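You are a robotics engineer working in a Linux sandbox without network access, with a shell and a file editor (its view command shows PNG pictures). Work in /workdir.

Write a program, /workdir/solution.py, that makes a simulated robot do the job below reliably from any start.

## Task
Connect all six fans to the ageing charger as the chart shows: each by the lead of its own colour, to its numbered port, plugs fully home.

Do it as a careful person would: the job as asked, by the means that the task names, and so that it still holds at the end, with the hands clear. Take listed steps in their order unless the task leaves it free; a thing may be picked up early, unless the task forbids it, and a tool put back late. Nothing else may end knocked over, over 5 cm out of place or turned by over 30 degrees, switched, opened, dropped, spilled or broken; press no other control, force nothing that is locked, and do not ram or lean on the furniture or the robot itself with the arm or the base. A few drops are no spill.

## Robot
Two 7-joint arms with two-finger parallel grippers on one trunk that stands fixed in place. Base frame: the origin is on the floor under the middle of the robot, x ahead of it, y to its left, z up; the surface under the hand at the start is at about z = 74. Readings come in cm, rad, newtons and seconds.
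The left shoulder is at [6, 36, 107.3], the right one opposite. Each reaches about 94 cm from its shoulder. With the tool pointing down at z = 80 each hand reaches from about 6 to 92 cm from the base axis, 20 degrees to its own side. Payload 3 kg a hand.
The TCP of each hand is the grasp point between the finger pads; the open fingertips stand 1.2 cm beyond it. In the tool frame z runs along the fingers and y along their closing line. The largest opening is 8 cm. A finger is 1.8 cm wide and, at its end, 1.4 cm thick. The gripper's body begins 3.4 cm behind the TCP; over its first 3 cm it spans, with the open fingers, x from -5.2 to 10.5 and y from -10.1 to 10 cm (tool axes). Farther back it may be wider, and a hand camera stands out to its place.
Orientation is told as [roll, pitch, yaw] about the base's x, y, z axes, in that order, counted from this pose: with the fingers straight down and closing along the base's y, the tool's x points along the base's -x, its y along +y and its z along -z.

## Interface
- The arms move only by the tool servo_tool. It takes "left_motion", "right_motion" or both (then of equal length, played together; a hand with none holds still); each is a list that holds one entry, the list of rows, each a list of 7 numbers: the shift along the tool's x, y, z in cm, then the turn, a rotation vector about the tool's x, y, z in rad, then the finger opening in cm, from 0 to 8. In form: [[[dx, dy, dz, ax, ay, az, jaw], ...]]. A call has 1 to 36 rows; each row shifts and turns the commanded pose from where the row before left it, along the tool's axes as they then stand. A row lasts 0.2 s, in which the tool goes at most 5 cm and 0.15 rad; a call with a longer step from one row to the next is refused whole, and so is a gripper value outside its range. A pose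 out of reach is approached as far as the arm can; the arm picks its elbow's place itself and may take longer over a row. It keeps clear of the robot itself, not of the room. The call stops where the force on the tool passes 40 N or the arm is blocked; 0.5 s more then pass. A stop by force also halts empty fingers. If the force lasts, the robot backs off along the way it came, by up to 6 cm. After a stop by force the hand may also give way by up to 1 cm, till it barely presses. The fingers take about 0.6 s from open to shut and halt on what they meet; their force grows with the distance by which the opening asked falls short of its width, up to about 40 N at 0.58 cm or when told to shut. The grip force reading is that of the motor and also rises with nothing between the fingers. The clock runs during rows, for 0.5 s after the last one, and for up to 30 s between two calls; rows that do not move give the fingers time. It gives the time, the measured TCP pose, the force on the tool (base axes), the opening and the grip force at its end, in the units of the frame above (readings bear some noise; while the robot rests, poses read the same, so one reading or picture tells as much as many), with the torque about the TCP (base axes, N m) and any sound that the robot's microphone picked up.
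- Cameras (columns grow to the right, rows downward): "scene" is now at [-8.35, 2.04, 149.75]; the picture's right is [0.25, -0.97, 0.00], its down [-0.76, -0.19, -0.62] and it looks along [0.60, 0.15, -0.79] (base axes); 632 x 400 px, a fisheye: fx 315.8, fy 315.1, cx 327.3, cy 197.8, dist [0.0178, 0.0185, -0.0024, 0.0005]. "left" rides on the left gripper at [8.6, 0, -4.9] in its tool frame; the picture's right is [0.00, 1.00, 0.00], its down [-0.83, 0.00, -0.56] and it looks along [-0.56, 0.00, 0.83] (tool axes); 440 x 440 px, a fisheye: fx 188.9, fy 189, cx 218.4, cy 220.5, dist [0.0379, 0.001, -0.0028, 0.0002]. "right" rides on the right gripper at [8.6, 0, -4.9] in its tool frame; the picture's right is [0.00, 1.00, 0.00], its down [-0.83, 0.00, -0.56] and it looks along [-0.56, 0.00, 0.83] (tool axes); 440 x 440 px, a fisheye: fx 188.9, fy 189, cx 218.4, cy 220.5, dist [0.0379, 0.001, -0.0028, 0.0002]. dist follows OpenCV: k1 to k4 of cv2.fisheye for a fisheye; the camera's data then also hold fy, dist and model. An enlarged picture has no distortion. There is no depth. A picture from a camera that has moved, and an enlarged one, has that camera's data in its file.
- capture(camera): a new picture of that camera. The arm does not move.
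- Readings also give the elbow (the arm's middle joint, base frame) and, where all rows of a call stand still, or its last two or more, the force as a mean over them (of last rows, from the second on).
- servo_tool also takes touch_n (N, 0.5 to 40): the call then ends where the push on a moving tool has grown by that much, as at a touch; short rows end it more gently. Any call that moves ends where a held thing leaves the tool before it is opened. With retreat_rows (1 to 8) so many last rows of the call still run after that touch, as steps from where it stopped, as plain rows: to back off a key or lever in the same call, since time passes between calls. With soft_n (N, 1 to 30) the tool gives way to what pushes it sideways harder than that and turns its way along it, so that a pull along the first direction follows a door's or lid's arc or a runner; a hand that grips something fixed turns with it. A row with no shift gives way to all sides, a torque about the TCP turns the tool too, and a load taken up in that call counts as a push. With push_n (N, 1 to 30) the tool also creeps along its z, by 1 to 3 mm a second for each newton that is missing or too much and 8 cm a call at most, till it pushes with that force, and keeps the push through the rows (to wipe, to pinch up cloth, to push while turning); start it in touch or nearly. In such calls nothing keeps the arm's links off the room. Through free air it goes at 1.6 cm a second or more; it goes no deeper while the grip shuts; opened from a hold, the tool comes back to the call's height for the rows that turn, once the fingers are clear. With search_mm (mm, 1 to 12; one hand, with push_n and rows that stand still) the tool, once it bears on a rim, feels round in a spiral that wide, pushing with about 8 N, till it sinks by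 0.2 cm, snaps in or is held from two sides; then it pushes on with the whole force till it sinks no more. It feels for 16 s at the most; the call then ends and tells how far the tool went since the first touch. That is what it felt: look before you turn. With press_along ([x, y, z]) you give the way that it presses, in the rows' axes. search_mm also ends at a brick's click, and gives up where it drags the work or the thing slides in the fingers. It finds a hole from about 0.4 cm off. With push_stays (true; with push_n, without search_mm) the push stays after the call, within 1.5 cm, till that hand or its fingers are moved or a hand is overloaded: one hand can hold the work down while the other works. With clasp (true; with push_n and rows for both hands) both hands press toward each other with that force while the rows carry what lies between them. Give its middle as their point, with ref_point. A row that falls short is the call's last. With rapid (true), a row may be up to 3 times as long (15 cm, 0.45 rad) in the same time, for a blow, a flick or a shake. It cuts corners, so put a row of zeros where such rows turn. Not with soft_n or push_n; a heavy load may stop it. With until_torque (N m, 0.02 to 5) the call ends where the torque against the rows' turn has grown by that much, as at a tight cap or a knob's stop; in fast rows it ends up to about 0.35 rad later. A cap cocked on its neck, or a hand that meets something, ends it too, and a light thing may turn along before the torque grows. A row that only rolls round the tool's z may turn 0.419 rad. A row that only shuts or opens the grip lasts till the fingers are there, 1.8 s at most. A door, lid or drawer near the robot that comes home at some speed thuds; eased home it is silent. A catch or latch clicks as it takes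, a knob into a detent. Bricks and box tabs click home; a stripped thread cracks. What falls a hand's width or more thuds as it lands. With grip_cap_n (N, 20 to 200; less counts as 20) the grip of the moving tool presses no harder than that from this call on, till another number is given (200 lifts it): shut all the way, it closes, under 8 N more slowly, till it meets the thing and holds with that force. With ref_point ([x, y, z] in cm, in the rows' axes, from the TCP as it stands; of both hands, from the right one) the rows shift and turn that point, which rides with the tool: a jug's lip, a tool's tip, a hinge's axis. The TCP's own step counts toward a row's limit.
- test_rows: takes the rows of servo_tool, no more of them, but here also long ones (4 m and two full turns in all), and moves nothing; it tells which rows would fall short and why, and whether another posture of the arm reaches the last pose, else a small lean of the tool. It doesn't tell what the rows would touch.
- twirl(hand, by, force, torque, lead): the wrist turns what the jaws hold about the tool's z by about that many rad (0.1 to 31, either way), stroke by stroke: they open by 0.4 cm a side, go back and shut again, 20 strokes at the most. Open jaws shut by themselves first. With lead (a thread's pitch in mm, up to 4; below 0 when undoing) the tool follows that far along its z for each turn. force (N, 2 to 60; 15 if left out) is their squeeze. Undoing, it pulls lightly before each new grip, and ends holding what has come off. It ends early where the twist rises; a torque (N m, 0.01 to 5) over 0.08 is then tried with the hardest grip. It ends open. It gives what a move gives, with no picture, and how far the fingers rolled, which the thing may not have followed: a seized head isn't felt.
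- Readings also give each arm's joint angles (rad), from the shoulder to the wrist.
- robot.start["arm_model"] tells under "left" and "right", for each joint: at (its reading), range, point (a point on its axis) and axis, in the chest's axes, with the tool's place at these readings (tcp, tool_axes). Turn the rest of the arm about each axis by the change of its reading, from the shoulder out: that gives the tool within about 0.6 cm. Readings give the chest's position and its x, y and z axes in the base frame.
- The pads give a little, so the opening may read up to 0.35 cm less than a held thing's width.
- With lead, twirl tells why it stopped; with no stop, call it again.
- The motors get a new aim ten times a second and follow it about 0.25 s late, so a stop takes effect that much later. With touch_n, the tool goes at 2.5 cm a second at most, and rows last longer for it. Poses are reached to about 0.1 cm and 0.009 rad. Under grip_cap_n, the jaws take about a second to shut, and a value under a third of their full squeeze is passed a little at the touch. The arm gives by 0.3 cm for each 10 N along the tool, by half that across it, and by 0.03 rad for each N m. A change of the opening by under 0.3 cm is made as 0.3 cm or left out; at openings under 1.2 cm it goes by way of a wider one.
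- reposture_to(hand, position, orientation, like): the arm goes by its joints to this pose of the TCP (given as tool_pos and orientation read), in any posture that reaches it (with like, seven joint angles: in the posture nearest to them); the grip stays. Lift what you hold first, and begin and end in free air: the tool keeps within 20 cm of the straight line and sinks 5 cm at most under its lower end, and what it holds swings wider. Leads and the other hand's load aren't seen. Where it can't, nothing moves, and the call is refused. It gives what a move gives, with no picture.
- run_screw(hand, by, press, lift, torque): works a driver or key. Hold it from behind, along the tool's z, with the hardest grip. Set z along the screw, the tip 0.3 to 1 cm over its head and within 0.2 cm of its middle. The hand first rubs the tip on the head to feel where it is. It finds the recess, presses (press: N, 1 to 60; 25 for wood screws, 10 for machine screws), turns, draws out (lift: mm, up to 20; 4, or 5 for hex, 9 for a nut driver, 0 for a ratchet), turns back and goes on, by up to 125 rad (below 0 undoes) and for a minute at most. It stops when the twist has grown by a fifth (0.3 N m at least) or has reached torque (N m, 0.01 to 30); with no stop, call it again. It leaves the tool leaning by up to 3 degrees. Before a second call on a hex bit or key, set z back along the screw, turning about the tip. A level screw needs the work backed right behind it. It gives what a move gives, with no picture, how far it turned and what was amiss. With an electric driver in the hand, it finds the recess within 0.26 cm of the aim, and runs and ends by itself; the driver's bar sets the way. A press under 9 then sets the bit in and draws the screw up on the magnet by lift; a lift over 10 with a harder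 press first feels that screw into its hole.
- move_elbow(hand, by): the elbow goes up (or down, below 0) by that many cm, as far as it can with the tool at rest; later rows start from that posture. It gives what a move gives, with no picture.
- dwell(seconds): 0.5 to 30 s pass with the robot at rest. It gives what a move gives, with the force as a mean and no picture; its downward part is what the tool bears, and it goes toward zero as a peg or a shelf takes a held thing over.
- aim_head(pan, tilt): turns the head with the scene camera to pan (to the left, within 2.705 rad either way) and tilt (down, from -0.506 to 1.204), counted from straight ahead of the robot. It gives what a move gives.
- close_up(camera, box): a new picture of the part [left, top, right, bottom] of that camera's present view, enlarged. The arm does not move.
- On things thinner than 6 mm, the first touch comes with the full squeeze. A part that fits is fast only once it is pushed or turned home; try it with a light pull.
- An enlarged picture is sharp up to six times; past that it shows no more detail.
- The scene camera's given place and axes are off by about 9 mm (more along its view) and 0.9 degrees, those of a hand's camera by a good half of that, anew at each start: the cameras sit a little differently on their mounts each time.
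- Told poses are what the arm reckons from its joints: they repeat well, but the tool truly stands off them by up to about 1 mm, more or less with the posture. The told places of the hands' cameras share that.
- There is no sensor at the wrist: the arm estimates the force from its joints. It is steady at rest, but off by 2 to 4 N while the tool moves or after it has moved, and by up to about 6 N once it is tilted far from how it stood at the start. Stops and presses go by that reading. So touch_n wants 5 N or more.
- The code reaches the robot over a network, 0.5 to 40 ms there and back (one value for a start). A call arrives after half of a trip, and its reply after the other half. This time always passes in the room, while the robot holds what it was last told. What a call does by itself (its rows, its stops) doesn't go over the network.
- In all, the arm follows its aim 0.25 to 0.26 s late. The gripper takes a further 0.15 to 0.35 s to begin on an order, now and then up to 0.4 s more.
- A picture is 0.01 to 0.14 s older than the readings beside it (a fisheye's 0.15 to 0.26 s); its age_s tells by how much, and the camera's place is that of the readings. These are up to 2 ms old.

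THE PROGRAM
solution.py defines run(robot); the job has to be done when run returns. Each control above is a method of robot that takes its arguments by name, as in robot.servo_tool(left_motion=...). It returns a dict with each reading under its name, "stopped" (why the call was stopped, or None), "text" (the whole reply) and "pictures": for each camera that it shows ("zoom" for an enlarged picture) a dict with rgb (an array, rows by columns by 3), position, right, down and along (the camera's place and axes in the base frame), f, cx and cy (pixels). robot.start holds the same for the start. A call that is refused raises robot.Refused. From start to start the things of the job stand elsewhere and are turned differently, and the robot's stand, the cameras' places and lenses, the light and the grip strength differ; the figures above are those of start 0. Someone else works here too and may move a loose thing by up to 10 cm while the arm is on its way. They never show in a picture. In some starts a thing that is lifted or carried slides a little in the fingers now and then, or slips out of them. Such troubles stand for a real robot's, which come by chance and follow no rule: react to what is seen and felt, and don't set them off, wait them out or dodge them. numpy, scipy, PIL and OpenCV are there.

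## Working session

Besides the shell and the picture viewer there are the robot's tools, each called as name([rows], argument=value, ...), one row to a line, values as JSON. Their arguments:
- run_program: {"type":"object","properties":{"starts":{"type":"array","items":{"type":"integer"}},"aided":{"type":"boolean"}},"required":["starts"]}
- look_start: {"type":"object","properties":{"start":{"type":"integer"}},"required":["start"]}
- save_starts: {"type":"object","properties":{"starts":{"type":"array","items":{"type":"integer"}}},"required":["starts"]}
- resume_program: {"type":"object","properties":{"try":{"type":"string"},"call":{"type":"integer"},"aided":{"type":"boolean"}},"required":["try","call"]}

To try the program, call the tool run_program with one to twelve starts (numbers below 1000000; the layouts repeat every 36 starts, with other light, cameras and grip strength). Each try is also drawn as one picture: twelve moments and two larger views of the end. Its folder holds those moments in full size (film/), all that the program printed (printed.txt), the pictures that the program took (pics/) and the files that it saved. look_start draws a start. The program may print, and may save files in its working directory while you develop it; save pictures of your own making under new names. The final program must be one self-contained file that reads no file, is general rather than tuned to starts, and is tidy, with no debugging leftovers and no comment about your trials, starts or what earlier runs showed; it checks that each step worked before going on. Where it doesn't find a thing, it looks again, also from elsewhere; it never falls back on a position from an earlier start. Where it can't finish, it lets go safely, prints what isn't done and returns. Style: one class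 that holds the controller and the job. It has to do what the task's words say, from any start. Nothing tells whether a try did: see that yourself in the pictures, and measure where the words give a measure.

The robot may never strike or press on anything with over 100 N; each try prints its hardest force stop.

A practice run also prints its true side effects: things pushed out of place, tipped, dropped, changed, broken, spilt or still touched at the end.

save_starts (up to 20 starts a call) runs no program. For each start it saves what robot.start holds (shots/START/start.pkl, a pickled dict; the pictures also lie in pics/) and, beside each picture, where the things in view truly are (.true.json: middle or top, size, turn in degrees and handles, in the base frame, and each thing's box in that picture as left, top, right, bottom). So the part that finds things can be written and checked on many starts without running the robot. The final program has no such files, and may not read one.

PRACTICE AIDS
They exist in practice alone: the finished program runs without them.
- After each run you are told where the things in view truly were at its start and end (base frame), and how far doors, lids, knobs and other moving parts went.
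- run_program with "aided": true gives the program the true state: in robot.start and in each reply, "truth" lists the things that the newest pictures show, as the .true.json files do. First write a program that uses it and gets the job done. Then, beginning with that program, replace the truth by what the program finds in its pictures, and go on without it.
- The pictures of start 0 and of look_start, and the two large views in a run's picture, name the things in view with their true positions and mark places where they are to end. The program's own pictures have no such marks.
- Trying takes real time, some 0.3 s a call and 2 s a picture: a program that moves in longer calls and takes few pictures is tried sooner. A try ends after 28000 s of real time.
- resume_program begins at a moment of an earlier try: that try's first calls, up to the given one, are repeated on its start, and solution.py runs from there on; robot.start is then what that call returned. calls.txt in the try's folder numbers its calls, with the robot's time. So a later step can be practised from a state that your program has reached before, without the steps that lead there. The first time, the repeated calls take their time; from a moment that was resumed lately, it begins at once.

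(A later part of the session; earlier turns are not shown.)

```bash
cd /workdir && cat src/30_find.py src/40_fit.py
```

```text
    # ---------------------------------------------------------------- loose plugs

    def tints(self, view):
        """Each pixel's brightness, and its colour as a departure from the table's grey."""
        rgb = cv2.GaussianBlur(view["rgb"].astype(np.float32), (0, 0), 0.7) * self.balance[view["camera"]]
        bright = rgb.mean(2)
        return bright, (rgb - bright[..., None]) / (bright[..., None] + 6)

    @staticmethod
    def hue_match(tint, lit, colour):
        way = np.array(LEAD_COLOURS[colour]) / np.mean(LEAD_COLOURS[colour]) - 1
        along = tint @ way / np.linalg.norm(way)
        across = np.sqrt(np.maximum((tint ** 2).sum(-1) - along ** 2, 0))
        share = along * lit / np.linalg.norm(way) / np.mean(LEAD_COLOURS[colour])
        return (np.clip((along - 1.5 * across - 0.06) / 0.1, 0, 1) * np.clip((share - 0.2) / 0.4, 0, 1)).astype(np.float32)

    def read_table(self, view):
        """Adds to a view of the table the masks of each lead's colour and of all that is not bare table."""
        rows, columns = view["rgb"].shape[:2]
        spots = self.on_plane(view, grid(np.arange(4, rows, 8), np.arange(4, columns, 8))[..., ::-1], self.bench[:3, 3], self.bench[:3, 2])
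        ahead = placed(inverse(self.bench), spots)[..., 0]
        bare = (ahead > -33) & (ahead < -0.5)
        coarse = cv2.blur(view["rgb"].astype(np.float32), (4, 4))[4::8, 4::8]
        grey = np.median(coarse[bare] if bare.any() else coarse.reshape(-1, 3), 0) + 1
        self.balance[view["camera"]] = grey.mean() / grey
        bright, tint = self.tints(view)
        table = ndimage.percentile_filter(np.where(bare, coarse.mean(2), grey.mean()), 40, size=25)
        lit = bright / (cv2.resize(table, (columns, rows)) + 1)
        strength = np.linalg.norm(tint, axis=2)
        view["masks"] = {colour: self.hue_match(tint, lit, colour) for colour in COLOURS if colour != "white"}
        view["masks"]["white"] = np.clip((lit - 1.25) / 0.35, 0, 1) * np.clip((0.24 - strength) / 0.08, 0, 1)
        view["clutter"] = np.maximum(np.clip((lit - 1.25) / 0.35, 0, 1), np.clip((strength - 0.12) / 0.1, 0, 1))
        return view

    def cover(self, view, plug, kind, margin, metal=False):
        """The pixels that a plug's body, or its metal, takes up."""
        length, width, height = np.array(PLUG_SIZE[kind]) / 2 + margin
        span = [length - 2 * margin, length + METAL[kind]] if metal else [-length, length]
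        corners = self.project(view, self.box(plug, span, [-width, width], [-height, height]))
        hull = cv2.convexHull(np.clip(corners, -3000, 3000).round().astype(np.int32))
        return cv2.fillConvexPoly(np.zeros(view["rgb"].shape[:2], np.uint8), hull, 1) > 0

    def labels(self, view, plug, key):
        """What each pixel shows: a lead (by its colour's index), the bare table, or the plug at that pose itself."""
        masks = np.array([view["masks"][colour] for colour in COLOURS])
        label = np.where(masks.max(0) > 0.5, masks.argmax(0), BARE)
        label[self.cover(view, plug, key[1], 0.1) & np.isin(label, [BARE, COLOURS.index(key[0])])] = ITSELF
        label[self.cover(view, plug, key[1], 0.1, metal=True) & (label == COLOURS.index("white"))] = ITSELF
        return label

    def loose_mask(self, view, colour):
        """The mask of a lead without its seated plugs; undecided where another lead may hide it."""
        mask = np.maximum(view["masks"][colour], 0.45 * np.max([view["masks"][other] for other in COLOURS], 0))
        for kind in ENDS:
            if (colour, kind) in self.seated:
                mask[self.cover(view, self.home((colour, kind)), kind, 0.4)] = 0
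        return mask

    def top_view(self, views, layer, frame, xs, ys):
        """The mean of a mask of several views, laid out on a plane; below zero where none sees it."""
        points = placed(frame, grid(xs, ys, [0.0])[:, :, 0])
        layers = np.array([self.seen_at(view, points, layer(view), np.nan) for view in views])
        count = np.isfinite(layers).sum(0)
        return np.where(count > 0, np.nansum(layers, 0) / np.maximum(count, 1), -1).astype(np.float32)

    @staticmethod
    def stencil(kind, yaw, cell):
        length, width, _ = PLUG_SIZE[kind]
        span = np.arange(-int(3.2 / cell), int(3.2 / cell) + 1) * cell
        x, y, _ = np.moveaxis(placed(pose(yaw=-yaw), grid(span, span, [0.0])[:, :, 0]), -1, 0)
        beyond = np.maximum(np.abs(x) - length / 2, np.abs(y) - width / 2)
        body = np.clip(0.5 - beyond / cell, 0, 1)
        tail = (x < -length / 2) & (x > -length / 2 - 1.6) & (np.abs(y) < 0.25)
        nose = (x > length / 2 + METAL[kind] + 0.2) & (x < 3.1) & (np.abs(y) < 0.3)
        margin = (1 - body) * (beyond < 0.45) * (np.abs(y) > np.where(x < 0, 0.4, width / 2))
        parts = (0.8, body), (0.2, tail), (-0.8, margin), (-0.2, nose)
        return sum(weight * part / part.sum() for weight, part in parts).astype(np.float32)

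    def spot_plugs(self, views, colour, kinds, xs, ys, height=0.5):
        """The likeliest poses of these ends of a lead, within a patch of the bench's table."""
        cell, frame = xs[1] - xs[0], self.bench @ pose(z=height)
        mask = np.maximum(self.top_view(views, lambda view: self.loose_mask(view, colour), frame, xs, ys), 0)
        mask[xs > -0.4] = 0
        yaws = np.radians(np.arange(-180, 180, 8))
        scores = np.array([[cv2.filter2D(mask, -1, self.stencil(kind, yaw, cell), borderType=cv2.BORDER_CONSTANT)
                            for yaw in yaws] for kind in kinds])
        spots = placed(frame, grid(xs, ys, [0.0])[:, :, 0])

        def near(point, radius):
            return np.linalg.norm((spots - point)[..., :2], axis=2) < radius

        best, blobs = scores.max(1) - 0.5, []
        for point in itertools.chain(*(self.missed[colour, kind] for kind in kinds)):
            best[:, near(point, 3.5)] *= 0.3
        while len(blobs) < len(kinds) and best.max() > 0:
            middle = spots[np.unravel_index(best.max(0).argmax(), mask.shape)]
            peaks = [np.unravel_index(np.where(near(middle, 0.6), layer, -2).argmax(), mask.shape) for layer in best]
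            blobs.append([(best[index, i, j], frame @ pose(xs[i], ys[j], yaw=yaws[scores[index, :, i, j].argmax()]))
                          for index, (i, j) in enumerate(peaks)])
            _, plug = max(blobs[-1], key=lambda blob: blob[0])
            best[:, near(middle, 1.8) | near(placed(plug, [-2.4, 0, 0]), 1.1)] = -1
        if not blobs:
            return {}
        pairs = zip(*linear_sum_assignment([[-score for score, _ in blob] for blob in blobs]))
        return {(colour, kinds[index]): blobs[blob][index][1] for blob, index in pairs}

    def loose_ends(self, colour):
        return [kind for kind in ENDS if (colour, kind) not in self.seated]

    def hover(self, hand, point):
        """Brings the hand's camera over a point, with the fingers well above the bench."""
        eye = placed(inverse(self.bench), point)
        target = self.bench @ pose(min(eye[0], -5), *eye[1:], pitch=-0.1) @ pose(*-self.mount[hand][:3, 3])
        self.move(hand, self.raised(hand, SAFE_HEIGHT), self.within_reach(hand, target), settle=STILL)

    def look_over(self, hand):
        """Views of the table on the hand's side, from high up."""
        self.use(hand)
        self.hover(hand, placed(self.bench, [-17, 17 * SIDE[hand], 30]))
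        return [self.read_table(self.close_up(hand, self.box(self.bench, [-31, -15, 0], np.add(middle, [-15, 0, 15]) * SIDE[hand], [0])))
                for middle in (3, 30)]

    def map_leads(self, views):
        for colour in COLOURS:
            if self.loose_ends(colour):
                self.plugs.update(self.spot_plugs(views, colour, self.loose_ends(colour), np.arange(-32, 0, 0.15), np.arange(-48, 48, 0.15)))

    def look_at(self, hand, plug, offset, half, scale=1.0):
        """A close view of the table round a plug, from an offset along and across it."""
        spot = pose(*plug[:2, 3], TABLE_Z, yaw=np.clip(angles(plug)[2], -0.6, 0.6))
        self.hover(hand, placed(spot, np.multiply([*offset, 15], scale)))
        span = [-half * scale, half * scale]
        return self.read_table(self.close_up(hand, self.box(pose(*placed(levelled(plug, 0.5), [-1.5, 0, 0])), span, span, [0])))

    def spot_near(self, view, key, half):
        middle = placed(inverse(self.bench), self.plugs[key][:3, 3])
        span = np.arange(-half, half, 0.1 if half < 8 else 0.15)
        found = self.spot_plugs([view], key[0], self.loose_ends(key[0]), middle[0] + span, middle[1] + span)
        self.plugs.update(found)
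        return key in found

    def home_in(self, key, scale):
        """Follows a plug with the camera till it is where it was expected; returns whether it is."""
        for _ in range(3):
            hand, expected = self.choose_hand(key), self.plugs[key]
            self.use(hand)
            if self.spot_near(self.look_at(hand, expected, (-2, 0), 7, scale), key, 7.5):
                if np.linalg.norm((self.plugs[key] - expected)[:2, 3]) < 2.5:
                    return True
            elif not self.spot_near(self.look_at(hand, expected, (-3.5, 0), 12, 1.3), key, 16):
                break
        return False

    def inspect(self, key):
        """Looks at a plug from three places, from farther off if it was missed before; returns the views, or None."""
        scale = (1.0, 1.45, 1.2, 1.7)[len(self.missed[key]) % 4]
        if self.home_in(key, scale):
            views = [self.look_at(self.active, self.plugs[key], offset, 5.3 * scale ** 0.5, scale) for offset in ((-2, 0), (-8, 7.5), (-8, -7.5))]
            self.plugs[key], share = self.fit_lying(views, self.plugs[key], key)
            self.note("inspect", key, self.active, share, placed(inverse(self.bench), self.plugs[key][:3, 3]), angles(self.plugs[key]))
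            if share > 0.45:
                self.missed[key].clear()
                return views
        self.missed[key].append(self.plugs.pop(key)[:3, 3])
        return None

    # ---------------------------------------------------------------- a plug's exact pose

    @staticmethod
    def shells(kind):
        """Points on the plug's rounded body, on its sleeve, and round the cable that leaves it."""
        half = np.array(PLUG_SIZE[kind]) / 2
        ways = grid(*[np.linspace(0, 1, 4)] * 3).reshape(-1, 3)
        ways = ways[ways.max(1) == 1]
        corner = half - ROUNDING + ROUNDING * ways / np.linalg.norm(ways, axis=1, keepdims=True)
        body = np.concatenate([corner * signs for signs in itertools.product((1, -1), repeat=3)])
        ring = np.array([[0, np.cos(turn), np.sin(turn)] for turn in np.linspace(0, 2 * np.pi, 24, endpoint=False)])
        sleeve, cable = (np.concatenate([ring * radius - [half[0] + back, 0, 0] for back, radius in ends])
                         for ends in (((0, 0.3), (0.8, 0.24)), ((0.75, 0.27), (3, 0.7))))
        return body, sleeve, cable

    def outline(self, view, plug, kind):
        """Points of the plug, in its own axes, that lie on its outline in a view, and the outline's normals."""
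        shells = self.shells(kind)
        pixels = [self.project(view, placed(plug, shell)).astype(np.float32) for shell in shells]
        hulls = [cv2.convexHull(spots, returnPoints=False)[:, 0] for spots in pixels]
        points, normals = [], []
        for part, count in ((0, 80), (1, 24)):
            ring = np.append(hulls[part], hulls[part][0])
            edges = np.diff(pixels[part][ring], axis=0)
            run = np.append(0, np.cumsum(np.linalg.norm(edges, axis=1)))
            for at in np.linspace(0, run[-1], count, endpoint=False):
                point = [np.interp(at, run, axis) for axis in shells[part][ring].T]
                spot = tuple(float(np.interp(at, run, axis)) for axis in pixels[part][ring].T)
                if all(cv2.pointPolygonTest(pixels[other][hulls[other]], spot, True) < -3 for other in range(3) if other != part):
                    edge = edges[np.searchsorted(run, at, "right") - 1]
                    points.append(point)
                    normals.append(np.array([edge[1], -edge[0]]) / np.linalg.norm(edge))
        return np.array(points), np.array(normals)

    def likeness(self, view, plug, key):
        """How much each pixel looks like the plug that is near this pose; None if nothing there has its colour."""
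        colour, kind = key
        bright, tint = self.tints(view)
        pixels = self.project(view, self.box(plug, *(np.linspace(-0.45, 0.45, 7) * size for size in PLUG_SIZE[kind])))[None]
        brights, tints = self.sample(bright, pixels)[0], self.sample(tint, pixels)[0]
        if colour == "white":
            own = (np.linalg.norm(tints, axis=1) < 0.22) & (brights > 0.75 * np.percentile(brights, 85))
        else:
            own = self.hue_match(tints, 3.0, colour) > 0.5
        if own.mean() < 0.15:
            return None
        level, usual = np.median(brights[own]), np.median(tints[own], 0)
        if colour == "white":
            return np.exp(-((tint - usual) ** 2).sum(2) / 0.2 ** 2) * np.clip((bright / level - 0.42) / 0.45, 0, 1)
        strength = np.linalg.norm(usual)
        along = tint @ usual / strength
        across = np.maximum((tint ** 2).sum(2) - along ** 2, 0)
        return (np.exp(-across / (0.1 + 0.08 * strength) ** 2) * np.clip((along / strength - 0.3) / 0.5, 0, 1)
                * np.clip(bright / level / 0.3, 0, 1)).astype(np.float32)

    def edges(self, view, like, plug, kind, reach, hidden):
        """Pairs points of the plug's outline with the edges that the view shows within reach of them."""
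        points, normals = self.outline(view, plug, kind)
        shown = ~hidden(placed(plug, points)) if hidden else np.ones(len(points), bool)
        points, normals = points[shown], normals[shown]
        pixels = self.project(view, placed(plug, points))
        scale = view["f"] / placed(inverse(view["pose"]), plug[:3, 3])[2]
        steps = np.arange(-reach * scale - 3, reach * scale + 3, 0.25)
        lines = pixels[:, None] + normals[:, None] * steps[:, None]
        slope = np.linalg.norm(ndimage.gaussian_filter1d(self.sample(view["rgb"].astype(np.float32), lines), 4, axis=1, order=1), axis=2)
        inside = self.sample(like, lines)
        fall = np.nan_to_num(np.clip(inside[:, :-24] - inside[:, 24:], 0, 1))
        score = slope[:, 12:-12] * np.minimum(fall, 0.5) * np.exp(-(steps[12:-12] / scale / reach) ** 2)
        rows, best = np.arange(len(points)), score.argmax(1)
        clear = fall[rows, best] > 0.15
        return points[clear], normals[clear] / scale, lines[rows, best + 12][clear], len(points)

    def fit_plug(self, views, likes, plug, kind, trust, hidden=None, pivot=0.0):
        """Fits the plug's outline to the views; returns its pose and the share of the outline that is borne out."""
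        def moved(values):
            return plug @ pose(x=pivot) @ pose(*values) @ pose(x=-pivot)

        def gaps(values):
            return np.concatenate([((self.project(view, placed(moved(values), points)) - pixels) * normals).sum(1)
                                   for view, (points, normals, pixels, _) in zip(views, found)])

        def misses(values):
            scaled = gaps(values) / (reach / 4)
            return np.append(np.sign(scaled) * np.sqrt(np.log1p(scaled ** 2)), values / trust)

        values = np.zeros(6)
        for reach in (0.4, 0.3, 0.2, 0.12, 0.08):
            found = [self.edges(view, like, moved(values), kind, reach, hidden) for view, like in zip(views, likes)]
            values = least_squares(misses, values, x_scale="jac", ftol=1e-4).x
        return moved(values), (np.abs(gaps(values)) < 0.04).sum() / max(1, sum(count for *_, count in found))

    def rough_fit(self, views, guess, key):
        """Shifts a plug's pose, along the first view's ray and sideways, to where all views show its colour."""
        core = grid(*(np.linspace(-0.45, 0.45, 5) * size for size in PLUG_SIZE[key[1]])).reshape(-1, 3)
        masks = [np.interp(self.loose_mask(view, key[0]), [0, 0.4, 1], [-1.5, 0.8, 1]).astype(np.float32) for view in views]

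        def likeliest(guesses):
            points = np.array([placed(guess, core) for guess in guesses])
            score = sum(self.seen_at(view, points, mask).mean(1) for view, mask in zip(views, masks))
            return guesses[(score - 0.4 * np.abs(np.array(guesses)[:, 2, 0])).argmax()]

        for rises in (np.arange(-0.15, 9, 0.25), np.arange(-0.45, 0.46, 0.15)):
            ray = views[0]["pose"][:3, 3] - guess[:3, 3]
            guess = likeliest([pose(*ray / ray[2] * rise + guess[:3, 3], *angles(guess) + [0, pitch, 0])
                               for rise in rises for pitch in (0, 0.25, -0.25, 0.5, -0.5)])
            guess = likeliest([pose(*placed(levelled(guess, guess[2, 3] - TABLE_Z), [x, y, 0]), *angles(guess) + [0, 0, yaw])
                               for x in (0, 0.25, -0.25, 0.5, -0.5, 1, -1) for y in (0, 0.2, -0.2, 0.4, -0.4)
                               for yaw in (0, 0.15, -0.15, 0.3, -0.3)])
        return guess

    def fit_lying(self, views, rough, key):
        """The pose of a loose plug from several views, and the share of its outline that they bear out."""
        best = rough, 0.0
        for roll in (0, 0.8, -0.8, 1.5):
            guess = self.rough_fit(views, rough @ pose(roll=roll), key)
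            likes = [self.likeness(view, guess, key) for view in views]
            if any(like is None for like in likes):
                continue
            for view, like in zip(views, likes):
                like[~np.isin(self.labels(view, guess, key), [BARE, ITSELF, COLOURS.index(key[0])])] = np.nan
            plug, share = self.fit_plug(views, likes, guess, key[1], np.array([1, 1, 1, 0.3, 0.3, 0.3]))
            if share > best[1] + 0.05:
                best = plug @ pose(roll=np.pi * (plug[2, 2] < 0)), share
            if best[1] > 0.9:
                break
        return best
```

```bash
cd /workdir && cat src/50_grasp.py
```

```text
    # ---------------------------------------------------------------- what lies round a plug

    def strands(self, views, plug, key):
        """For each colour, the points round a plug at which the views agree on a cable or another plug."""
        heights = np.arange(-1.5, 6, 0.16)
        points = placed(levelled(plug, 0), grid(np.arange(-8.5, 5, CELL), np.arange(-6, 6, CELL), heights))
        labels = []
        for view in views:
            label = np.pad(self.labels(view, plug, key), 1, constant_values=UNSEEN)
            pixels = np.clip(self.project(view, points).round() + 1, 0, np.array(label.shape[::-1]) - 1).astype(int)
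            labels.append(label[pixels[..., 1], pixels[..., 0]])
        labels = np.array(labels)
        excused = ((labels == UNSEEN) & (heights < 4)) | ((labels != BARE) & (heights < plug[2, 3] - TABLE_Z + 0.2))
        before_face = placed(inverse(self.bench), points)[..., 0] < -0.5
        found = {}
        for index, colour in enumerate(COLOURS):
            votes = labels == index
            taken = before_face & (votes.sum(0) > 1) & (votes | excused | ((labels == ITSELF) & (colour == key[0]))).all(0)
            runs = ndimage.label(taken, np.pad(np.ones((1, 1, 3)), ((1, 1), (1, 1), (0, 0))))[0][taken] - 1
            middles = np.array([np.bincount(runs, axis) / np.bincount(runs) for axis in points[taken].T]).T
            found[colour] = middles[(np.bincount(runs) > 1) & (middles[:, 2] > TABLE_Z - 0.3)]
        return found

    @staticmethod
    def follow_cable(points, plug, kind):
        """Poses along the cable that leaves a plug, and which of the points lie on it."""
        course = [plug @ pose(x=-PLUG_SIZE[kind][0] / 2 - back) for back in (0.1, 0.7)]
        while len(course) < 12:
            near = points[np.linalg.norm((points - placed(course[-1], [-0.7, 0, 0])) * [1, 1, 0.6], axis=1) < 0.5]
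            if len(near) < 3:
                break
            x, y, z = course[-2][:3, 3] - near.mean(0)
            course.append(pose(*near.mean(0), pitch=-np.arctan2(z, np.hypot(x, y)), yaw=np.arctan2(y, x)))
        gaps = np.linalg.norm((points[:, None] - np.array(course)[:, :3, 3]) * [1, 1, 0.6], axis=2)
        return course[3::2], gaps.min(1) < 0.65

    def other_plugs(self, view, key):
        """Points on the loose plugs round a plug, with their metal, which looks much like the table."""
        middle, span, points = placed(inverse(self.bench), self.plugs[key][:3, 3]), np.arange(-7, 7, 0.15), []
        for colour in filter(self.loose_ends, COLOURS):
            for (_, kind), plug in self.spot_plugs([view], colour, self.loose_ends(colour), middle[0] + span, middle[1] + span).items():
                length, width, height = np.array(PLUG_SIZE[kind]) / 2
                if colour != key[0] or np.linalg.norm((plug - self.plugs[key])[:2, 3]) > 1.1:
                    points.append(self.box(plug, np.arange(-length, length + METAL[kind], CELL), np.arange(-width, width, CELL), [height - 0.3]))
        return points

    def surroundings(self, views, key):
        """Places to hold a plug's own cable by, and the points of all else that lies or hangs round it."""
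        strands = self.strands(views, self.plugs[key], key)
        course, own = self.follow_cable(strands[key[0]], self.plugs[key], key[1])
        strands[key[0]] = strands[key[0]][~own]
        return course, np.concatenate([*strands.values(), *self.other_plugs(views[0], key)])

    # ---------------------------------------------------------------- picking up and laying down

    def neighbours(self, key):
        """The plugs whose ports are so near that they leave no room for a finger."""
        return {other for other, port in self.ports.items() if 0 < abs(self.ports[key][1, 3] - port[1, 3]) < 4}

    def has_neighbour(self, key):
        return bool(self.neighbours(key) & self.seated)

    def holds_for(self, key):
        """Where along the plug the fingers may stand while it goes in, the best place first."""
        if key[1] == "narrow":
            return -0.8, -0.4, -1.2, -0.1, -1.55
        return (REAR_HOLD,) if self.has_neighbour(key) else (-1.1, -0.7, -1.4, -0.3, REAR_HOLD)

    def home(self, key):
        """The pose of a plug that is fully in its port."""
        return self.bench @ self.ports[key] @ pose(x=RECESS[key[1]] - PLUG_SIZE[key[1]][0] / 2)

    def reaches_port(self, hand, key):
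        return self.overreach(hand, self.home(key) @ pose(self.holds_for(key)[0] + 0.5, 0, 1)) < 1

    def body_clears(self, target):
        """Whether the gripper's hub, rail and camera keep off the table, the charger, the fans and the seated plugs."""
        solids = [self.box(self.bench, [0, 1.5], np.arange(-31, 31.1, 0.5), [7.3])]
        for key in self.seated:
            length, width, height = np.array(PLUG_SIZE[key[1]]) / 2
            solids += [self.box(self.home(key), [-length, 0], [-width, width], [height]), self.box(self.home(key), [-length - 0.8], [0], [0.25])]
        x, y, z = placed(inverse(target), np.concatenate(solids)).T
        hub, rail = (np.hypot(x, y) < 5.6) & (z > 4.05), (np.abs(x) < 2) & (np.abs(y) < 10.4) & (z > 3)
        camera = (x < 0) & (x > -11) & (np.abs(y) < 3.5) & (z > 3)
        return not (hub | rail | camera).any() and self.box(target, [-10.5, 2], [-10, 10], [3.2])[:, 2].min() > TABLE_Z + 1.2

    def can_stand(self, hand, target):
        return self.overreach(hand, target) < 1 and self.wrist_turns(hand, target) and self.body_clears(target)

    def grips(self, hand, key, course):
        """All ways to take a plug: (place along it, cost, pose of the hand, width of what it holds, whether it can go in so)."""
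        plug = self.plugs[key]
        _, width, height = PLUG_SIZE[key[1]]
        holds = self.holds_for(key) if self.reaches_port(hand, key) and abs(angles(plug)[0]) < 0.65 else ()
        width, height = np.abs(plug[2, [[2, 1], [1, 2]]]) @ [width, height] / np.hypot(*plug[2, 1:3])
        places = [(along, plug @ pose(x=along), width, height) for along in dict.fromkeys(holds + (-0.5, 0.2, -1.2, 0.9, REAR_HOLD))]
        places += [(-3.0 - index, place, 0.6, 0.5) for index, place in enumerate(course)]
        for (along, place, wide, high), tip, skew, lean in itertools.product(
                places, (LOW_TIP, HIGH_TIP), (0, 0.15, -0.15, 0.3, -0.3, 0.6, -0.6), (1, 0)):
            _, pitch, yaw = angles(place)
            on_cable = along < REAR_HOLD
            if tip == HIGH_TIP and along < -1.5:
                continue
            target = pose(*place[:3, 3], pitch=pitch * lean * (not on_cable), yaw=yaw + skew) @ pose(z=FINGER_TIP + tip - high / 2)
            lowest = self.box(target, [-FINGER_WIDTH / 2, FINGER_WIDTH / 2], [0], [-FINGER_TIP])[:, 2].min() - TABLE_Z
            target = pose(z=(0.05 if on_cable else tip) - lowest if place[2, 3] < TABLE_Z + 0.5 else max(0, tip - lowest) - 0.2 * on_cable) @ target
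            direct = along in holds and abs(skew) < (0.2 if along == REAR_HOLD else 0.4) and abs(pitch * (1 - lean)) < 0.1
            cost = 0.1 * holds.index(along) if direct else 2 + 0.1 * abs(along + 0.5) + on_cable
            if self.can_stand(hand, target):
                across = wide / np.cos(skew) + FINGER_WIDTH * abs(np.tan(skew))
                cost += 0.8 * (tip == HIGH_TIP) + (6 if direct and along < -1.5 else 2) * abs(skew) - 0.01 * lean
                yield along, cost, target, across, direct

    def choose_grip(self, hand, key, course, others):
        """The least crowded way to take a plug: (place along it, pose of the hand, opening, whether it can go in so)."""
        low = others[others[:, 2] < self.plugs[key][2, 3] + PLUG_SIZE[key[1]][2] / 2 + 0.25]
        thickness, choices = FINGER_THICKNESS + 0.15 * len(self.barred[key]), []
        for along, cost, target, across, direct in self.grips(hand, key, course):
            cost += sum(np.interp(abs(along - failed), [0.3, 1.2], [3, 0]) for failed in self.barred[key])
            x, y, z = placed(inverse(target), low).T
            for play in (0.4, 0.22):
                hit = (np.abs(x) < FINGER_WIDTH / 2 + 0.05) & (np.abs(y) < across / 2 + play + thickness) & (z > -FINGER_TIP - 0.08)
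                crowding = min(6 * hit.sum() * CELL ** 2, 3 + hit.sum() * CELL ** 2)
                choices.append((cost + crowding + 0.2 * (play < 0.3), along, target, across + 2 * play, direct))
        best = min(choices, key=lambda choice: choice[0], default=None)
        self.note("grip", best and (round(best[0], 2), float(best[1]), round(best[2][2, 3] - TABLE_Z - FINGER_TIP, 2), round(best[3], 2), best[4], angles(inverse(self.plugs[key]) @ best[2])))
        return best and best[1:]

    def way_in(self, over, opening, others):
        """Where the shut fingers can come down to push aside the cables that hang over a plug; None if none does."""
        x, y, z = placed(inverse(over), others).T
        x, y = x[z > -FINGER_TIP - 0.1], y[z > -FINGER_TIP - 0.1]

        def crowding(ahead, aside, gap):
            return ((np.abs(x - ahead) < FINGER_WIDTH / 2 + 0.4) & (np.abs(y - aside) < gap / 2 + FINGER_THICKNESS + 0.25)).sum()

        if crowding(0, 0, opening) < 4:
            return None
        shifts = grid(np.arange(-4, 3.1, 0.5), np.arange(-4, 4.1, 0.5)).reshape(-1, 2)
        entries = (over @ pose(*shift) for shift in sorted(shifts, key=lambda shift: np.linalg.norm(shift) + 0.5 * crowding(*shift, 0)))
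        return next(filter(self.body_clears, entries), over)

    def take(self, hand, key, target, opening, others):
        """Comes down round a plug and shuts the fingers on it; returns whether they hold something."""
        top = self.plugs[key][2, 3] + PLUG_SIZE[key[1]][2] / 2
        over = pose(z=max(0.5, top + FINGER_TIP + 0.2 - target[2, 3])) @ target
        entry = self.way_in(over, opening, others)
        self.note("entry", None if entry is None else (inverse(over) @ entry)[:2, 3])
        first = over if entry is None else entry
        if self.move(hand, lifted(first, SAFE_HEIGHT), first @ pose(z=5.5), jaw=opening if entry is None else 0, settle=1):
            return False
        if self.move(hand, first @ pose(z=1.5), first @ pose(z=0.5), first, step=2, settle=1 + (entry is None)):
            return False
        if entry is not None and (self.move(hand, over, step=0.8, settle=1) or self.ease_open(hand, opening)):
            return False
        lag = pose(*(over - self.hand_pose(hand))[:3, 3])
        self.move(hand, lag @ target, step=0.2, touch_n=7, settle=1, pressing=True)
        short = (inverse(target) @ self.hand_pose(hand))[2, 3]
        self.note("down", lag[:3, 3], (inverse(target) @ self.hand_pose(hand))[:3, 3])
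        return short < 0.45 and self.set_jaw(hand, 0) > 0.12

    def lift_out(self, hand, key, others):
        """Lifts a plug, drawing it back first from under any cable that hangs over its front; returns why it was stopped, or None."""
        tip = placed(inverse(self.aim[hand]) @ self.plugs[key], [PLUG_SIZE[key[1]][0] / 2 + METAL[key[1]], 0, 0])
        x, y, z = placed(inverse(self.aim[hand]), others).T
        over = x[(x > -0.5) & (x < tip[0] + 0.3) & (np.abs(y - tip[1]) < 0.8) & (z > tip[2] + 0.6)]
        start = pose(z=0.7) @ self.aim[hand]
        back = start @ pose(x=-min(tip[0] + 0.6 - over.min(), 4.5)) if len(over) > 3 else start
        back = back if self.can_stand(hand, back) else start
        self.note("unhook", (inverse(start) @ back)[0, 3])
        return self.move(hand, start, back, lifted(back, CARRY_HEIGHT), step=1.5, pressing=True)

    def let_go(self, hand):
        self.ease_open(hand, self.state[hand + "_grip_width"] + 0.92)
        self.move(hand, self.raised(hand, SAFE_HEIGHT), step=3)

    def anchor(self, view, key, xs, ys):
        """Follows a loose plug's cable over the bench's table; returns the point that it gets to, and the length up to there."""
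        frame, cell, spots = self.bench @ pose(z=0.5), xs[1] - xs[0], grid(xs, ys)
        lead = ndimage.binary_dilation(self.top_view([view], lambda view: view["masks"][key[0]], frame, xs, ys) > 0.15, iterations=2)
        plug = self.on_plane(view, self.project(view, self.plugs[key][:3, 3]), frame[:3, 3], frame[:3, 2])
        away = np.linalg.norm(spots - placed(inverse(frame), plug)[:2], axis=2)
        front = reached = away <= away.min() + 1
        length = 1.0
        for step in range(int(17 / cell)):
            grown = ndimage.binary_dilation(reached, ndimage.generate_binary_structure(2, 1 + step % 2)) & lead & ~reached
            if grown.any():
                front, reached, length = grown, reached | grown, length + cell
        return spots[front][away[front].argmax()], length

    def free_spot(self, hand, key, target):
        """Where the hand can lay a plug that it takes at this pose: clear of others, with the cable drawn rather than pushed."""
        plug, cell = self.plugs[key], 0.25
        here = placed(inverse(self.bench), plug[:3, 3])
        self.hover(hand, placed(self.bench, [min(here[0] - 10, -20), here[1], 26]))
        view = self.read_table(self.close_up(hand, self.box(self.bench, [-28, -2], here[1] + np.array([-17, 17]), [0])))
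        xs, ys = np.arange(-36, -0.5, cell), np.arange(-46, 46, cell)
        anchor, length = self.anchor(view, key, xs, ys)
        tangled = abs(angles(plug)[0]) > 0.4 or here[2] > 2
        others = view["clutter"] * (1 - 0.8 * cv2.dilate(view["masks"][key[0]], np.ones((5, 5))))
        clutter = np.mean([np.abs(self.top_view([view], lambda _: others, self.bench @ pose(z=z), xs, ys)) for z in (0.3, 0.8, 2.2)], 0)
        spots = grid(xs + 1, ys)
        x, y = np.moveaxis(spots, -1, 0)

        def distance(point):
            return np.linalg.norm(spots - point[:2], axis=2)

        cost = np.interp(x, [-12, -7], [1, 0.5]) * sum(weight * ndimage.uniform_filter(clutter, size, mode="constant", cval=1)
                                                       for size, weight in (((16, 24), 50), ((24, 32), 12)))
        cost += sum(4 * np.exp(-(distance(placed(inverse(self.bench), self.plugs[other][:3, 3])) / 4) ** 2) for other in self.plugs if other != key)
        cost += sum(4 * np.exp(-(distance(point) / 5) ** 2) for point in self.awkward[key])
        self.awkward[key].append(here)
        cost += 0.22 * distance(here) + 0.6 * np.maximum(length + 7 * tangled - distance(anchor), 0) + 0.03 * np.abs(y - self.ports[key][1, 3])
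        cost[(x > -7) | (distance(self.ports[key[0], ENDS[key[1] == "wide"]][:, 3]) > 38)] = np.inf
        yaws = np.clip(np.arctan2(y - anchor[1], x - anchor[0]), -np.interp(x, [-12, -7], [1.2, 0.5]), np.interp(x, [-12, -7], [1.2, 0.5]))
        held = inverse(levelled(target, 0)) @ levelled(plug, 0)
        takers = [taker for taker in HANDS if self.reaches_port(taker, key)] or HANDS
        self.note("anchor", anchor, length, tangled)
        self.note("keep", dict(plugs=dict(self.plugs), key=key, target=target, seated=set(self.seated)))
        for index in np.argsort(cost, axis=None)[:6000]:
            spot = self.bench @ pose(x.flat[index], y.flat[index], LAY_HEIGHT, yaw=yaws.flat[index])
            next_grip = pose(x=0.8) @ spot @ pose(x=-0.8)
            if self.can_stand(hand, spot @ inverse(held)) and any(self.can_stand(taker, next_grip) for taker in takers):
                return spot @ inverse(held)
        return levelled(target, LAY_HEIGHT)

    def lay_down(self, hand, target):
        """Carries what the hand holds over the hanging cables to a pose on the table, and leaves it there."""
        while not self.body_clears(target):
            target = pose(*-0.5 * self.bench[:3, 0]) @ target
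        self.note("lay", placed(inverse(self.bench), target[:3, 3]), angles(target)[2])
        way = self.raised(hand, CARRY_HEIGHT), lifted(target, CARRY_HEIGHT), lifted(target, LAY_HEIGHT + 2.5)
        if not self.move(hand, *way, step=1.5, turn=0.1):
            self.move(hand, target, step=0.3, touch_n=7, settle=1, pressing=True)
        self.let_go(hand)
```

```bash
cd /workdir && cat src/60_insert.py src/70_job.py; cat build.sh devtail.py t3.py
```

```text
    # ---------------------------------------------------------------- plugging in

    def holding(self, hand, kind):
        return -0.36 < self.state[hand + "_grip_width"] - PLUG_SIZE[kind][1] < 0.08

    @staticmethod
    def overlap(kind, held):
        """The length of a plug, from its rear, that the fingers reach along."""
        return FINGER_WIDTH / 2 + PLUG_SIZE[kind][0] / 2 - held[0, 3]

    def measure_held(self, hand, key, held, port):
        """Looks at the plug between the fingers and at its port; returns its pose in the hand (None if unsure) and the view."""
        kind = key[1]
        corners = self.box(self.hand_pose(hand) @ held, [-2.8, 2.2], [-1.6, 1.6], [-0.8, 0.8])
        view = self.close_up(hand, np.concatenate([corners, self.box(port, [0], [-1.2, 1.2], [-0.8, 0.8])]))
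        fingers, gap = view["hand"], self.state[hand + "_grip_width"]

        def hidden(points):
            rays = view["pose"][:3, 3] + (points - view["pose"][:3, 3]) * np.linspace(0.6, 1, 60)[:, None, None]
            x, y, z = np.moveaxis(placed(inverse(fingers), rays), -1, 0)
            return ((np.abs(x) < 1.0) & (z > -1.3) & (np.abs(y) - gap / 2 > np.where(z < PAD_TOP, -0.1, 0.7))).any(0)

        best = None, 0.25
        for slide in (0, -0.5, -1, 0.4):
            guess, overlap = fingers @ held @ pose(x=slide), self.overlap(kind, held) - slide
            like = self.likeness(view, guess, key)
            if like is not None and best[1] < 0.85:
                trust = [0.15, 0.05, 0.04, 0.01 if gap < PLUG_SIZE[kind][1] - 0.05 else 0.1, 0.025, np.interp(overlap, [0.5, 1], [0.06, 0.005])]
                plug, share = self.fit_plug([view], [like], guess, kind, np.array(trust), hidden, (overlap - PLUG_SIZE[kind][0]) / 2)
                if share > best[1] + 0.15:
                    best = inverse(fingers) @ plug, share
        self.note("held", best[1], gap, *((best[0][:3, 3], angles(best[0])) if best[0] is not None else ()), "prior", held[:3, 3], angles(held))
        self.note("keep", dict(held=held, fit=held if best[0] is None else best[0], key=key))
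        return best[0], view

    def push_on(self, hand, goal, first, limit, rim=-np.inf):
        """Pushes toward a pose in short steps, steering against the arm's give, till a plug snaps in or bears on the rim.

        Returns the depth that it reached before the push grew hard enough to slide a plug in the fingers.
        """
        ahead, aim, hardest, gently = self.bench[:3, 0], goal, 0, first
        self.snapped = False
        for depth in np.arange(first, 1.7, 0.25):
            stopped = self.move(hand, pose(*ahead * depth) @ aim, step=0.13, settle=1, pressing=True)
            reached, hardest = (self.hand_pose(hand) - goal)[:3, 3] @ ahead, max(hardest, -self.force(hand) @ ahead)
            self.note("step", depth, (inverse(goal) @ self.hand_pose(hand))[:3, 3], angles(inverse(goal) @ self.hand_pose(hand))[1], self.force(hand), self.snapped)
            if hardest < 20:
                gently = reached
            on_rim = reached < rim and depth - reached > 0.55
            if stopped or on_rim or hardest > limit or reached > 0.45 or (self.snapped and depth > 0.5):
                break
            aim = pose(*ahead * reached) @ goal @ inverse(self.hand_pose(hand)) @ aim
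        self.note("push", [gently, hardest], (inverse(goal) @ self.hand_pose(hand))[:3, 3], self.force(hand), "snap" if self.snapped else None)
        self.move(hand, pose(*ahead * (reached + 0.05)) @ goal, step=0.5, settle=1, pressing=True)
        return gently

    def push_in(self, hand, key, held, port):
        """Pushes the held plug into the port from just before it; returns whether it is in far enough to stay."""
        metal = METAL[key[1]]
        goal = port @ pose(x=-PLUG_SIZE[key[1]][0] / 2) @ inverse(held)

        def at(depth):
            return pose(*port[:3, 0] * depth) @ goal

        self.move(hand, at(-metal - 0.5), step=0.8, settle=2)
        goal = pose(*(at(-metal - 0.5) - self.hand_pose(hand))[:3, 3] * [0, 1, 1]) @ goal
        depth = self.push_on(hand, goal, 0.25 - metal, 29, 0.35 - metal)
        if self.snapped or (key[1] == "wide" and depth > -0.5):
            return True
        self.move(hand, at(-metal - 1.5), step=0.5, settle=1, pressing=True)
        return False

    def withdraw(self, hand, key):
        """Slides the fingers off the plug in its port, presses it home if it has not snapped in yet, and rises."""
        width = PLUG_SIZE[key[1]][1]
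        self.set_jaw(hand, max(self.state[hand + "_grip_width"] + 0.33, width + (0.2 if self.has_neighbour(key) else 0.6)))
        if self.has_neighbour(key) or not self.snapped:
            back = placed(inverse(self.behind(key, 0.9)), self.aim[hand][:3, 3])[0]
            self.move(hand, pose(*-self.bench[:3, 0] * back) @ self.aim[hand], step=0.4, settle=1, pressing=True)
            if not self.snapped:
                self.press_back(hand, key, True)
                self.in_doubt |= not self.snapped
        self.move(hand, pose(z=1.5) @ self.aim[hand], self.raised(hand, SAFE_HEIGHT), step=2.5)

    def fit_to_push(self, key, held):
        return np.abs(angles(held)).max() < 0.23 and 0.15 < self.overlap(key[1], held) < (0.65 if self.has_neighbour(key) else 2.3)

    def plug_in(self, hand, key, held):
        """Takes the held plug to its port and pushes it in; returns whether it is home."""
        kind = key[1]
        port = self.bench @ self.ports[key]
        standoff = port @ pose(x=-2.1 - METAL[kind] - PLUG_SIZE[kind][0] / 2)
        if self.move(hand, lifted(standoff @ inverse(held), CARRY_HEIGHT), step=3):
            return False
        for rise in (0.08, 0.25, -0.08):
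            if self.move(hand, standoff @ inverse(held), step=1.5, settle=STILL) or not self.holding(hand, kind):
                return False
            held, view = self.measure_held(hand, key, held, port)
            if held is None or not self.fit_to_push(key, held):
                return False
            mouth = self.find_port(view, port[:3, 3], kind, (0.35, 0.3))
            self.note("mouth", None if mouth is None else mouth - port[:3, 3])
            shift = np.zeros(3) if mouth is None else mouth - port[:3, 3]
            if self.push_in(hand, key, held, pose(*shift) @ port @ pose(z=rise)):
                self.withdraw(hand, key)
                return True
        return False

    def behind(self, key, gap):
        """The pose of the hand with the fingers that far behind a plug in its port."""
        return self.home(key) @ pose(-PLUG_SIZE[key[1]][0] / 2 - FINGER_WIDTH / 2 - gap, 0, 0.8)

    def press_back(self, hand, key, firmly):
        """Presses on the back of a plug in its port, with a finger either side of its sleeve."""
        self.move(hand, self.behind(key, 0.9), step=0.4, settle=1, pressing=True)
        self.set_jaw(hand, 0.72)
        self.note("pressing", key)
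        self.push_on(hand, self.behind(key, 0), -0.25, 27 if firmly else 12)
        self.move(hand, self.behind(key, 0.7), step=0.6, settle=1, pressing=True)
        self.set_jaw(hand, 1.4)

    def press_home(self, hand, key, plug):
        """Comes down astride the cable of a plug that was seen at this pose in its port, and presses it home."""
        self.use(hand)
        self.presses[key] += 1
        before = pose(*placed(plug, [-PLUG_SIZE[key[1]][0] / 2 - FINGER_WIDTH / 2 - 1, 0, 0]), yaw=angles(self.bench)[2]) @ pose(z=0.8)
        if not (self.move(hand, self.raised(hand, SAFE_HEIGHT), lifted(before, SAFE_HEIGHT), before @ pose(z=2.5), jaw=1.6)
                or self.move(hand, before, step=0.4, touch_n=7, settle=1)):
            self.press_back(hand, key, self.seat_error(key, plug)[0] > 0.14)
        self.move(hand, self.raised(hand, SAFE_HEIGHT), step=2.5)

    def seat_error(self, key, plug):
        """How far a plug stands out of its port, how far beside its middle, and how far it is askew."""
        off, nose = inverse(self.home(key)) @ plug, [PLUG_SIZE[key[1]][0] / 2, 0, 0]
        front = placed(off, nose) - nose
        return -front[0], np.abs(front[1:]).max(), np.abs(angles(off)[1:]).max()

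    def fit_seated(self, views, key):
        """The pose of a plug in its port, judged by its rear; None if it isn't there."""
        home = self.home(key)
        likes = [self.likeness(view, home, key) for view in views]
        if any(like is None for like in likes):
            return None
        for out in (0, 0.55):
            plug, share = self.fit_plug(views, likes, home @ pose(x=-out), key[1], np.array([0.3, 0.1, 0.1, 0.05, 0.1, 0.1]),
                                        lambda points: placed(inverse(home), points)[:, 0] > 0.3)
            self.note("seat", key, share, placed(inverse(home) @ plug, [PLUG_SIZE[key[1]][0] / 2, 0, 0]) - [PLUG_SIZE[key[1]][0] / 2, 0, 0], angles(inverse(home) @ plug))
            if share > 0.5 and self.seat_error(key, plug)[1] < 0.5:
                return plug
        return None

    def check_group(self, keys, ports, distance, sides):
        """Looks at the plugs in a group of ports and notes those that need a press; returns those that it doesn't see."""
        middle = np.mean(ports, 0) - [1.5, 0, 0]
        hand = min(HANDS, key=lambda hand: self.overreach(hand, self.bench @ pose(*middle)))
        self.use(hand)
        views, unseen = [], []
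        for aside in sides:
            self.hover(hand, placed(self.bench, [-distance, middle[1] + aside, 18]))
            views.append(self.close_up(hand, np.concatenate([self.box(self.home(key), [-3, 2], [-2, 2], [0]) for key in keys])))
        for key in keys:
            plug = self.fit_seated(views, key)
            if plug is None:
                unseen.append(key)
                continue
            out, _, askew = self.seat_error(key, plug)
            if max(out - 0.14, askew - 0.08) > 0.04 * self.presses[key]:
                self.slack[key] = hand, plug
        return unseen

    def check_ports(self):
        """Looks at all plugs that should be in, twice where in doubt; those that aren't will be sought below their ports."""
        self.slack, self.in_doubt = {}, False
        for ports in (FAN_PORTS[:3], CHARGER_PORTS[:3], CHARGER_PORTS[3:], FAN_PORTS[3:]):
            keys = [key for key in self.seated if tuple(self.ports[key][:3, 3]) in ports]
            for distance, sides in ((6, (-4, 4)), (10, (-7, 7))):
                if keys:
                    keys = self.check_group(keys, ports, distance, sides)
            for key in keys:
                self.seated.remove(key)
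                self.plugs[key] = levelled(self.home(key) @ pose(x=-2), 0.4)

    # ---------------------------------------------------------------- the job

    def choose_hand(self, key):
        def cost(hand):
            grip = levelled(self.plugs[key], LAY_HEIGHT) @ pose(x=self.holds_for(key)[0])
            pick, port = self.overreach(hand, grip), self.overreach(hand, self.home(key))
            faults = 20 * (pick > 0.8) + 15 * (not self.wrist_turns(hand, grip)) + 10 * (not self.reaches_port(hand, key))
            return faults + max(pick, port, -4) - 1.5 * (hand == self.active) + 0.01 * port

        return min(HANDS, key=cost)

    def hindrance(self, key, other):
        """How much plugging in one plug will drag another about, or hang a cable in the way of taking it."""
        port, plug = self.ports[key][:2, 3], inverse(self.bench) @ self.plugs[key]
        way = placed(plug, [-20, 0, 0])[:2] - port
        share = np.linspace(0, 1, 25)[:, None]
        cable = port + (1 - share) ** 2 * [-3, 0] + 2 * share * (1 - share) * [-13, 0] + share ** 2 * way * 22 / np.linalg.norm(way)
        grip = placed(inverse(self.bench) @ self.plugs[other], [-1, 0, 0])[:2]
        hangs = np.exp(-(np.linalg.norm(cable - grip, axis=1).min() / 3.5) ** 2) * np.interp(grip[0], [-14, -9], [2.5, 0.7])
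        if key[0] == other[0]:
            drags = 0.13 * max(abs(port[1] - plug[1, 3]) - 5, 0) + 0.3 * (key[1] == "wide")
        else:
            drags = 0.3 * ((grip[1] - port[1]) * (grip[1] - plug[1, 3]) < 0)
        return hangs + drags * np.interp(grip[0], [-13, -7], [0.8, 1.5])

    def next_plug(self):
        """The first plug of the order that hangs the fewest cables over plugs that are still loose."""
        keys = frozenset(key for key in self.plugs if self.attempts[key] < ATTEMPTS)
        hindrance = {pair: self.hindrance(*pair) for pair in itertools.permutations(keys, 2)}
        neighbours = {key: self.neighbours(key) for key in keys}

        def cost(first, rest):
            hemmed_in = len(neighbours[first] - rest) == 2
            return sum(hindrance[first, other] for other in rest - {first}) + 0.3 * hemmed_in + least(rest - {first})

        @functools.lru_cache(None)
        def least(rest):
            return min((cost(first, rest) for first in rest), default=0)

        return min(sorted(keys), default=None, key=lambda key: cost(key, keys) + 0.03 * (self.choose_hand(key) != self.active)
                   + 0.7 * max(self.attempts[key] - 3, 0))

    def search_table(self):
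        """Looks over the table while a loose plug's place is unknown."""
        for hand in sorted(HANDS, key=lambda hand: hand != self.active):
            if len(self.plugs) + len(self.seated) < len(self.ports):
                self.map_leads(self.look_over(hand))

    def connect(self, key):
        """Makes one attempt at a plug: puts it in, or lays it where it is easier to take."""
        self.attempts[key] += 1
        views, hand = self.inspect(key), self.active
        if views is None:
            return
        if np.linalg.norm((self.plugs[key] - self.home(key))[:3, 3]) < 1:
            return self.seat(key)
        course, others = self.surroundings(views, key)
        self.note("keep", dict(plug=self.plugs[key], key=key, seated=set(self.seated)))
        grip = self.choose_grip(hand, key, course, others)
        if grip is None:
            return
        along, target, opening, direct = grip
        rest = levelled(target, LAY_HEIGHT) if direct else self.free_spot(hand, key, target)
        if not self.take(hand, key, target, opening, others):
            self.barred[key].append(along)
            return self.let_go(hand)
        lying = inverse(self.hand_pose(hand)) @ self.plugs[key]
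        yaw = np.interp(self.overlap(key[1], lying), [0.5, 1], [angles(lying)[2], 0])
        held = pose(lying[0, 3], np.sin(yaw), lying[2, 3], pitch=angles(lying)[1], yaw=yaw)
        self.note("took", self.state[hand + "_grip_width"], held[:3, 3])
        ready = direct and self.holding(hand, key[1]) and self.fit_to_push(key, held)
        if not self.lift_out(hand, key, others) and ready and self.plug_in(hand, key, held):
            return self.seat(key)
        self.barred[key] = self.barred[key] + [along] if direct else []
        if self.state[hand + "_grip_width"] < 0.12:
            del self.plugs[key]
            return self.let_go(hand)
        self.plugs[key] = levelled(rest @ inverse(levelled(target, LAY_HEIGHT)) @ self.plugs[key], 0.4)
        self.lay_down(hand, rest)

    def seat(self, key):
        self.seated.add(key)
        del self.plugs[key]

    def unfinished(self):
        return [key for key in itertools.product(COLOURS, ENDS) if key not in self.seated or key in self.slack]

    def work(self):
        """Presses home what is slack, plugs in all that is loose, and checks the ports."""
        for key, (hand, plug) in self.slack.items():
            self.press_home(hand, key, plug)
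        self.search_table()
        while (key := self.next_plug()) is not None:
            self.note("=====", key)
            self.connect(key)
            if self.in_doubt:
                self.check_ports()
            self.search_table()
        self.check_ports()

    def put_down(self, hand):
        """Leaves whatever the hand holds on the table before the bench."""
        if self.jaw[hand] == 0 and self.state[hand + "_grip_width"] > 0.12:
            self.move(hand, pose(*-2 * self.bench[:3, 0]) @ self.aim[hand], step=1)
            self.lay_down(hand, levelled(self.aim[hand], LAY_HEIGHT))
        else:
            self.let_go(hand)

    def guarded(self, step):
        """Runs a step of the job; if that breaks off, the hand at work lets go safely."""
        try:
            return step()
        except Exception as trouble:
            self.note("TROUBLE", __import__("traceback").format_exc())
            print(f"A step broke off: {trouble!r}")
            if self.active:
                self.put_down(self.active)
            return False

    def run(self):
        if any(self.guarded(self.survey) for _ in range(3)):
            for _ in range(ROUNDS):
                if self.unfinished():
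                    self.guarded(self.work)
        if self.active:
            self.park(self.active)
        for colour, kind in self.unfinished():
            print(f"Not done: the {colour} lead is not fully home in {'the charger' if kind == 'wide' else 'its fan'}.")
        if not self.unfinished():
            print("All six fans are connected as the chart shows.")
#!/bin/bash
# build.sh [tail]  -> job.py (always) and solution.py (job.py + dev tail + tail)
cd /workdir; cat src/*.py > job.py; cat job.py devtail.py > devjob.py; cat devjob.py $1 > solution.py


import pickle, time, zlib, base64, copy
np.set_printoptions(precision=3, suppress=True, linewidth=200)


class Dev(ChargerJob):
    def __init__(self, robot):
        super().__init__(robot)
        self.calls = 0
        self.begin(robot)

    def begin(self, robot):
        self.robot, self.state = robot, robot.start
        self.log, self.snaps, self.tag = [], {}, ""
        self.out = open("notes.txt", "w")

    @classmethod
    def resumed(cls, robot, blob):
        job = cls.__new__(cls)
        job.__dict__.update(pickle.loads(zlib.decompress(base64.b64decode(blob))))
        job.begin(robot)
        return job

    def snap(self):
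        data = {k: v for k, v in self.__dict__.items() if k not in ("robot", "note", "out", "log", "snaps", "state")}
        data["lens"] = {h: dict(l, rgb=np.zeros_like(l["rgb"])) for h, l in self.lens.items()}
        self.snaps[self.calls] = base64.b64encode(zlib.compress(pickle.dumps(data))).decode()

    def call(self, control, **arguments):
        self.calls += 1
        stopped = super().call(control, **arguments)
        if self.state.get("heard") and "snap" not in str(self.state["heard"]):
            self.note("heard", self.state["heard"])
        if stopped:
            self.note("stopped", stopped[:18], "LIMIT" if "limit" in stopped else "touch" if "as much" in stopped else stopped[18:150], arguments.get("touch_n"))
            if "blocked" in stopped and self.active:
                self.note("joints", self.state[self.active + "_joint angles"], self.state[self.active + "_elbow"])
        return stopped

    def note(self, *items):
        if items[0] == "keep":
            return self.log[-1].update(items[1])
        if items[0] == "=====":
            self.tag = " ".join(items[1])
            items += (self.state["left_elbow"][2], self.state["right_elbow"][2])
            self.snap()
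        self.out.write(" ".join(map(str, [f"{self.state['t']:.0f} #{self.calls}", *[round(float(i), 3) if isinstance(i, (float, np.floating)) else i for i in items]])) + '\n')
        self.out.flush()

    def as_view(self, camera, picture):
        view = super().as_view(camera, picture)
        self.calls += 1
        self.log.append(dict(view, tag=self.tag, bench=self.bench, t=self.state["t"], call=self.calls, width=self.state.get(camera + "_grip_width")))
        return view

    def dump(self):
        data = {k: v for k, v in self.__dict__.items() if k not in ("robot", "note", "out")}
        pickle.dump(data, open("log.pkl", "wb"))


def run(robot):
    job = Dev(robot)
    t0 = time.time()
    try:
        job.tag = "survey"
        job.run()
        job.tag = "end"
        job.close_up("scene", job.box(job.bench, [-30, 5], [-36, 36], [0]), job.capture("scene"))
        print("seated", len(job.seated), "attempts", sum(job.attempts.values()), "real", round(time.time() - t0))
    finally:
        job.dump()
```

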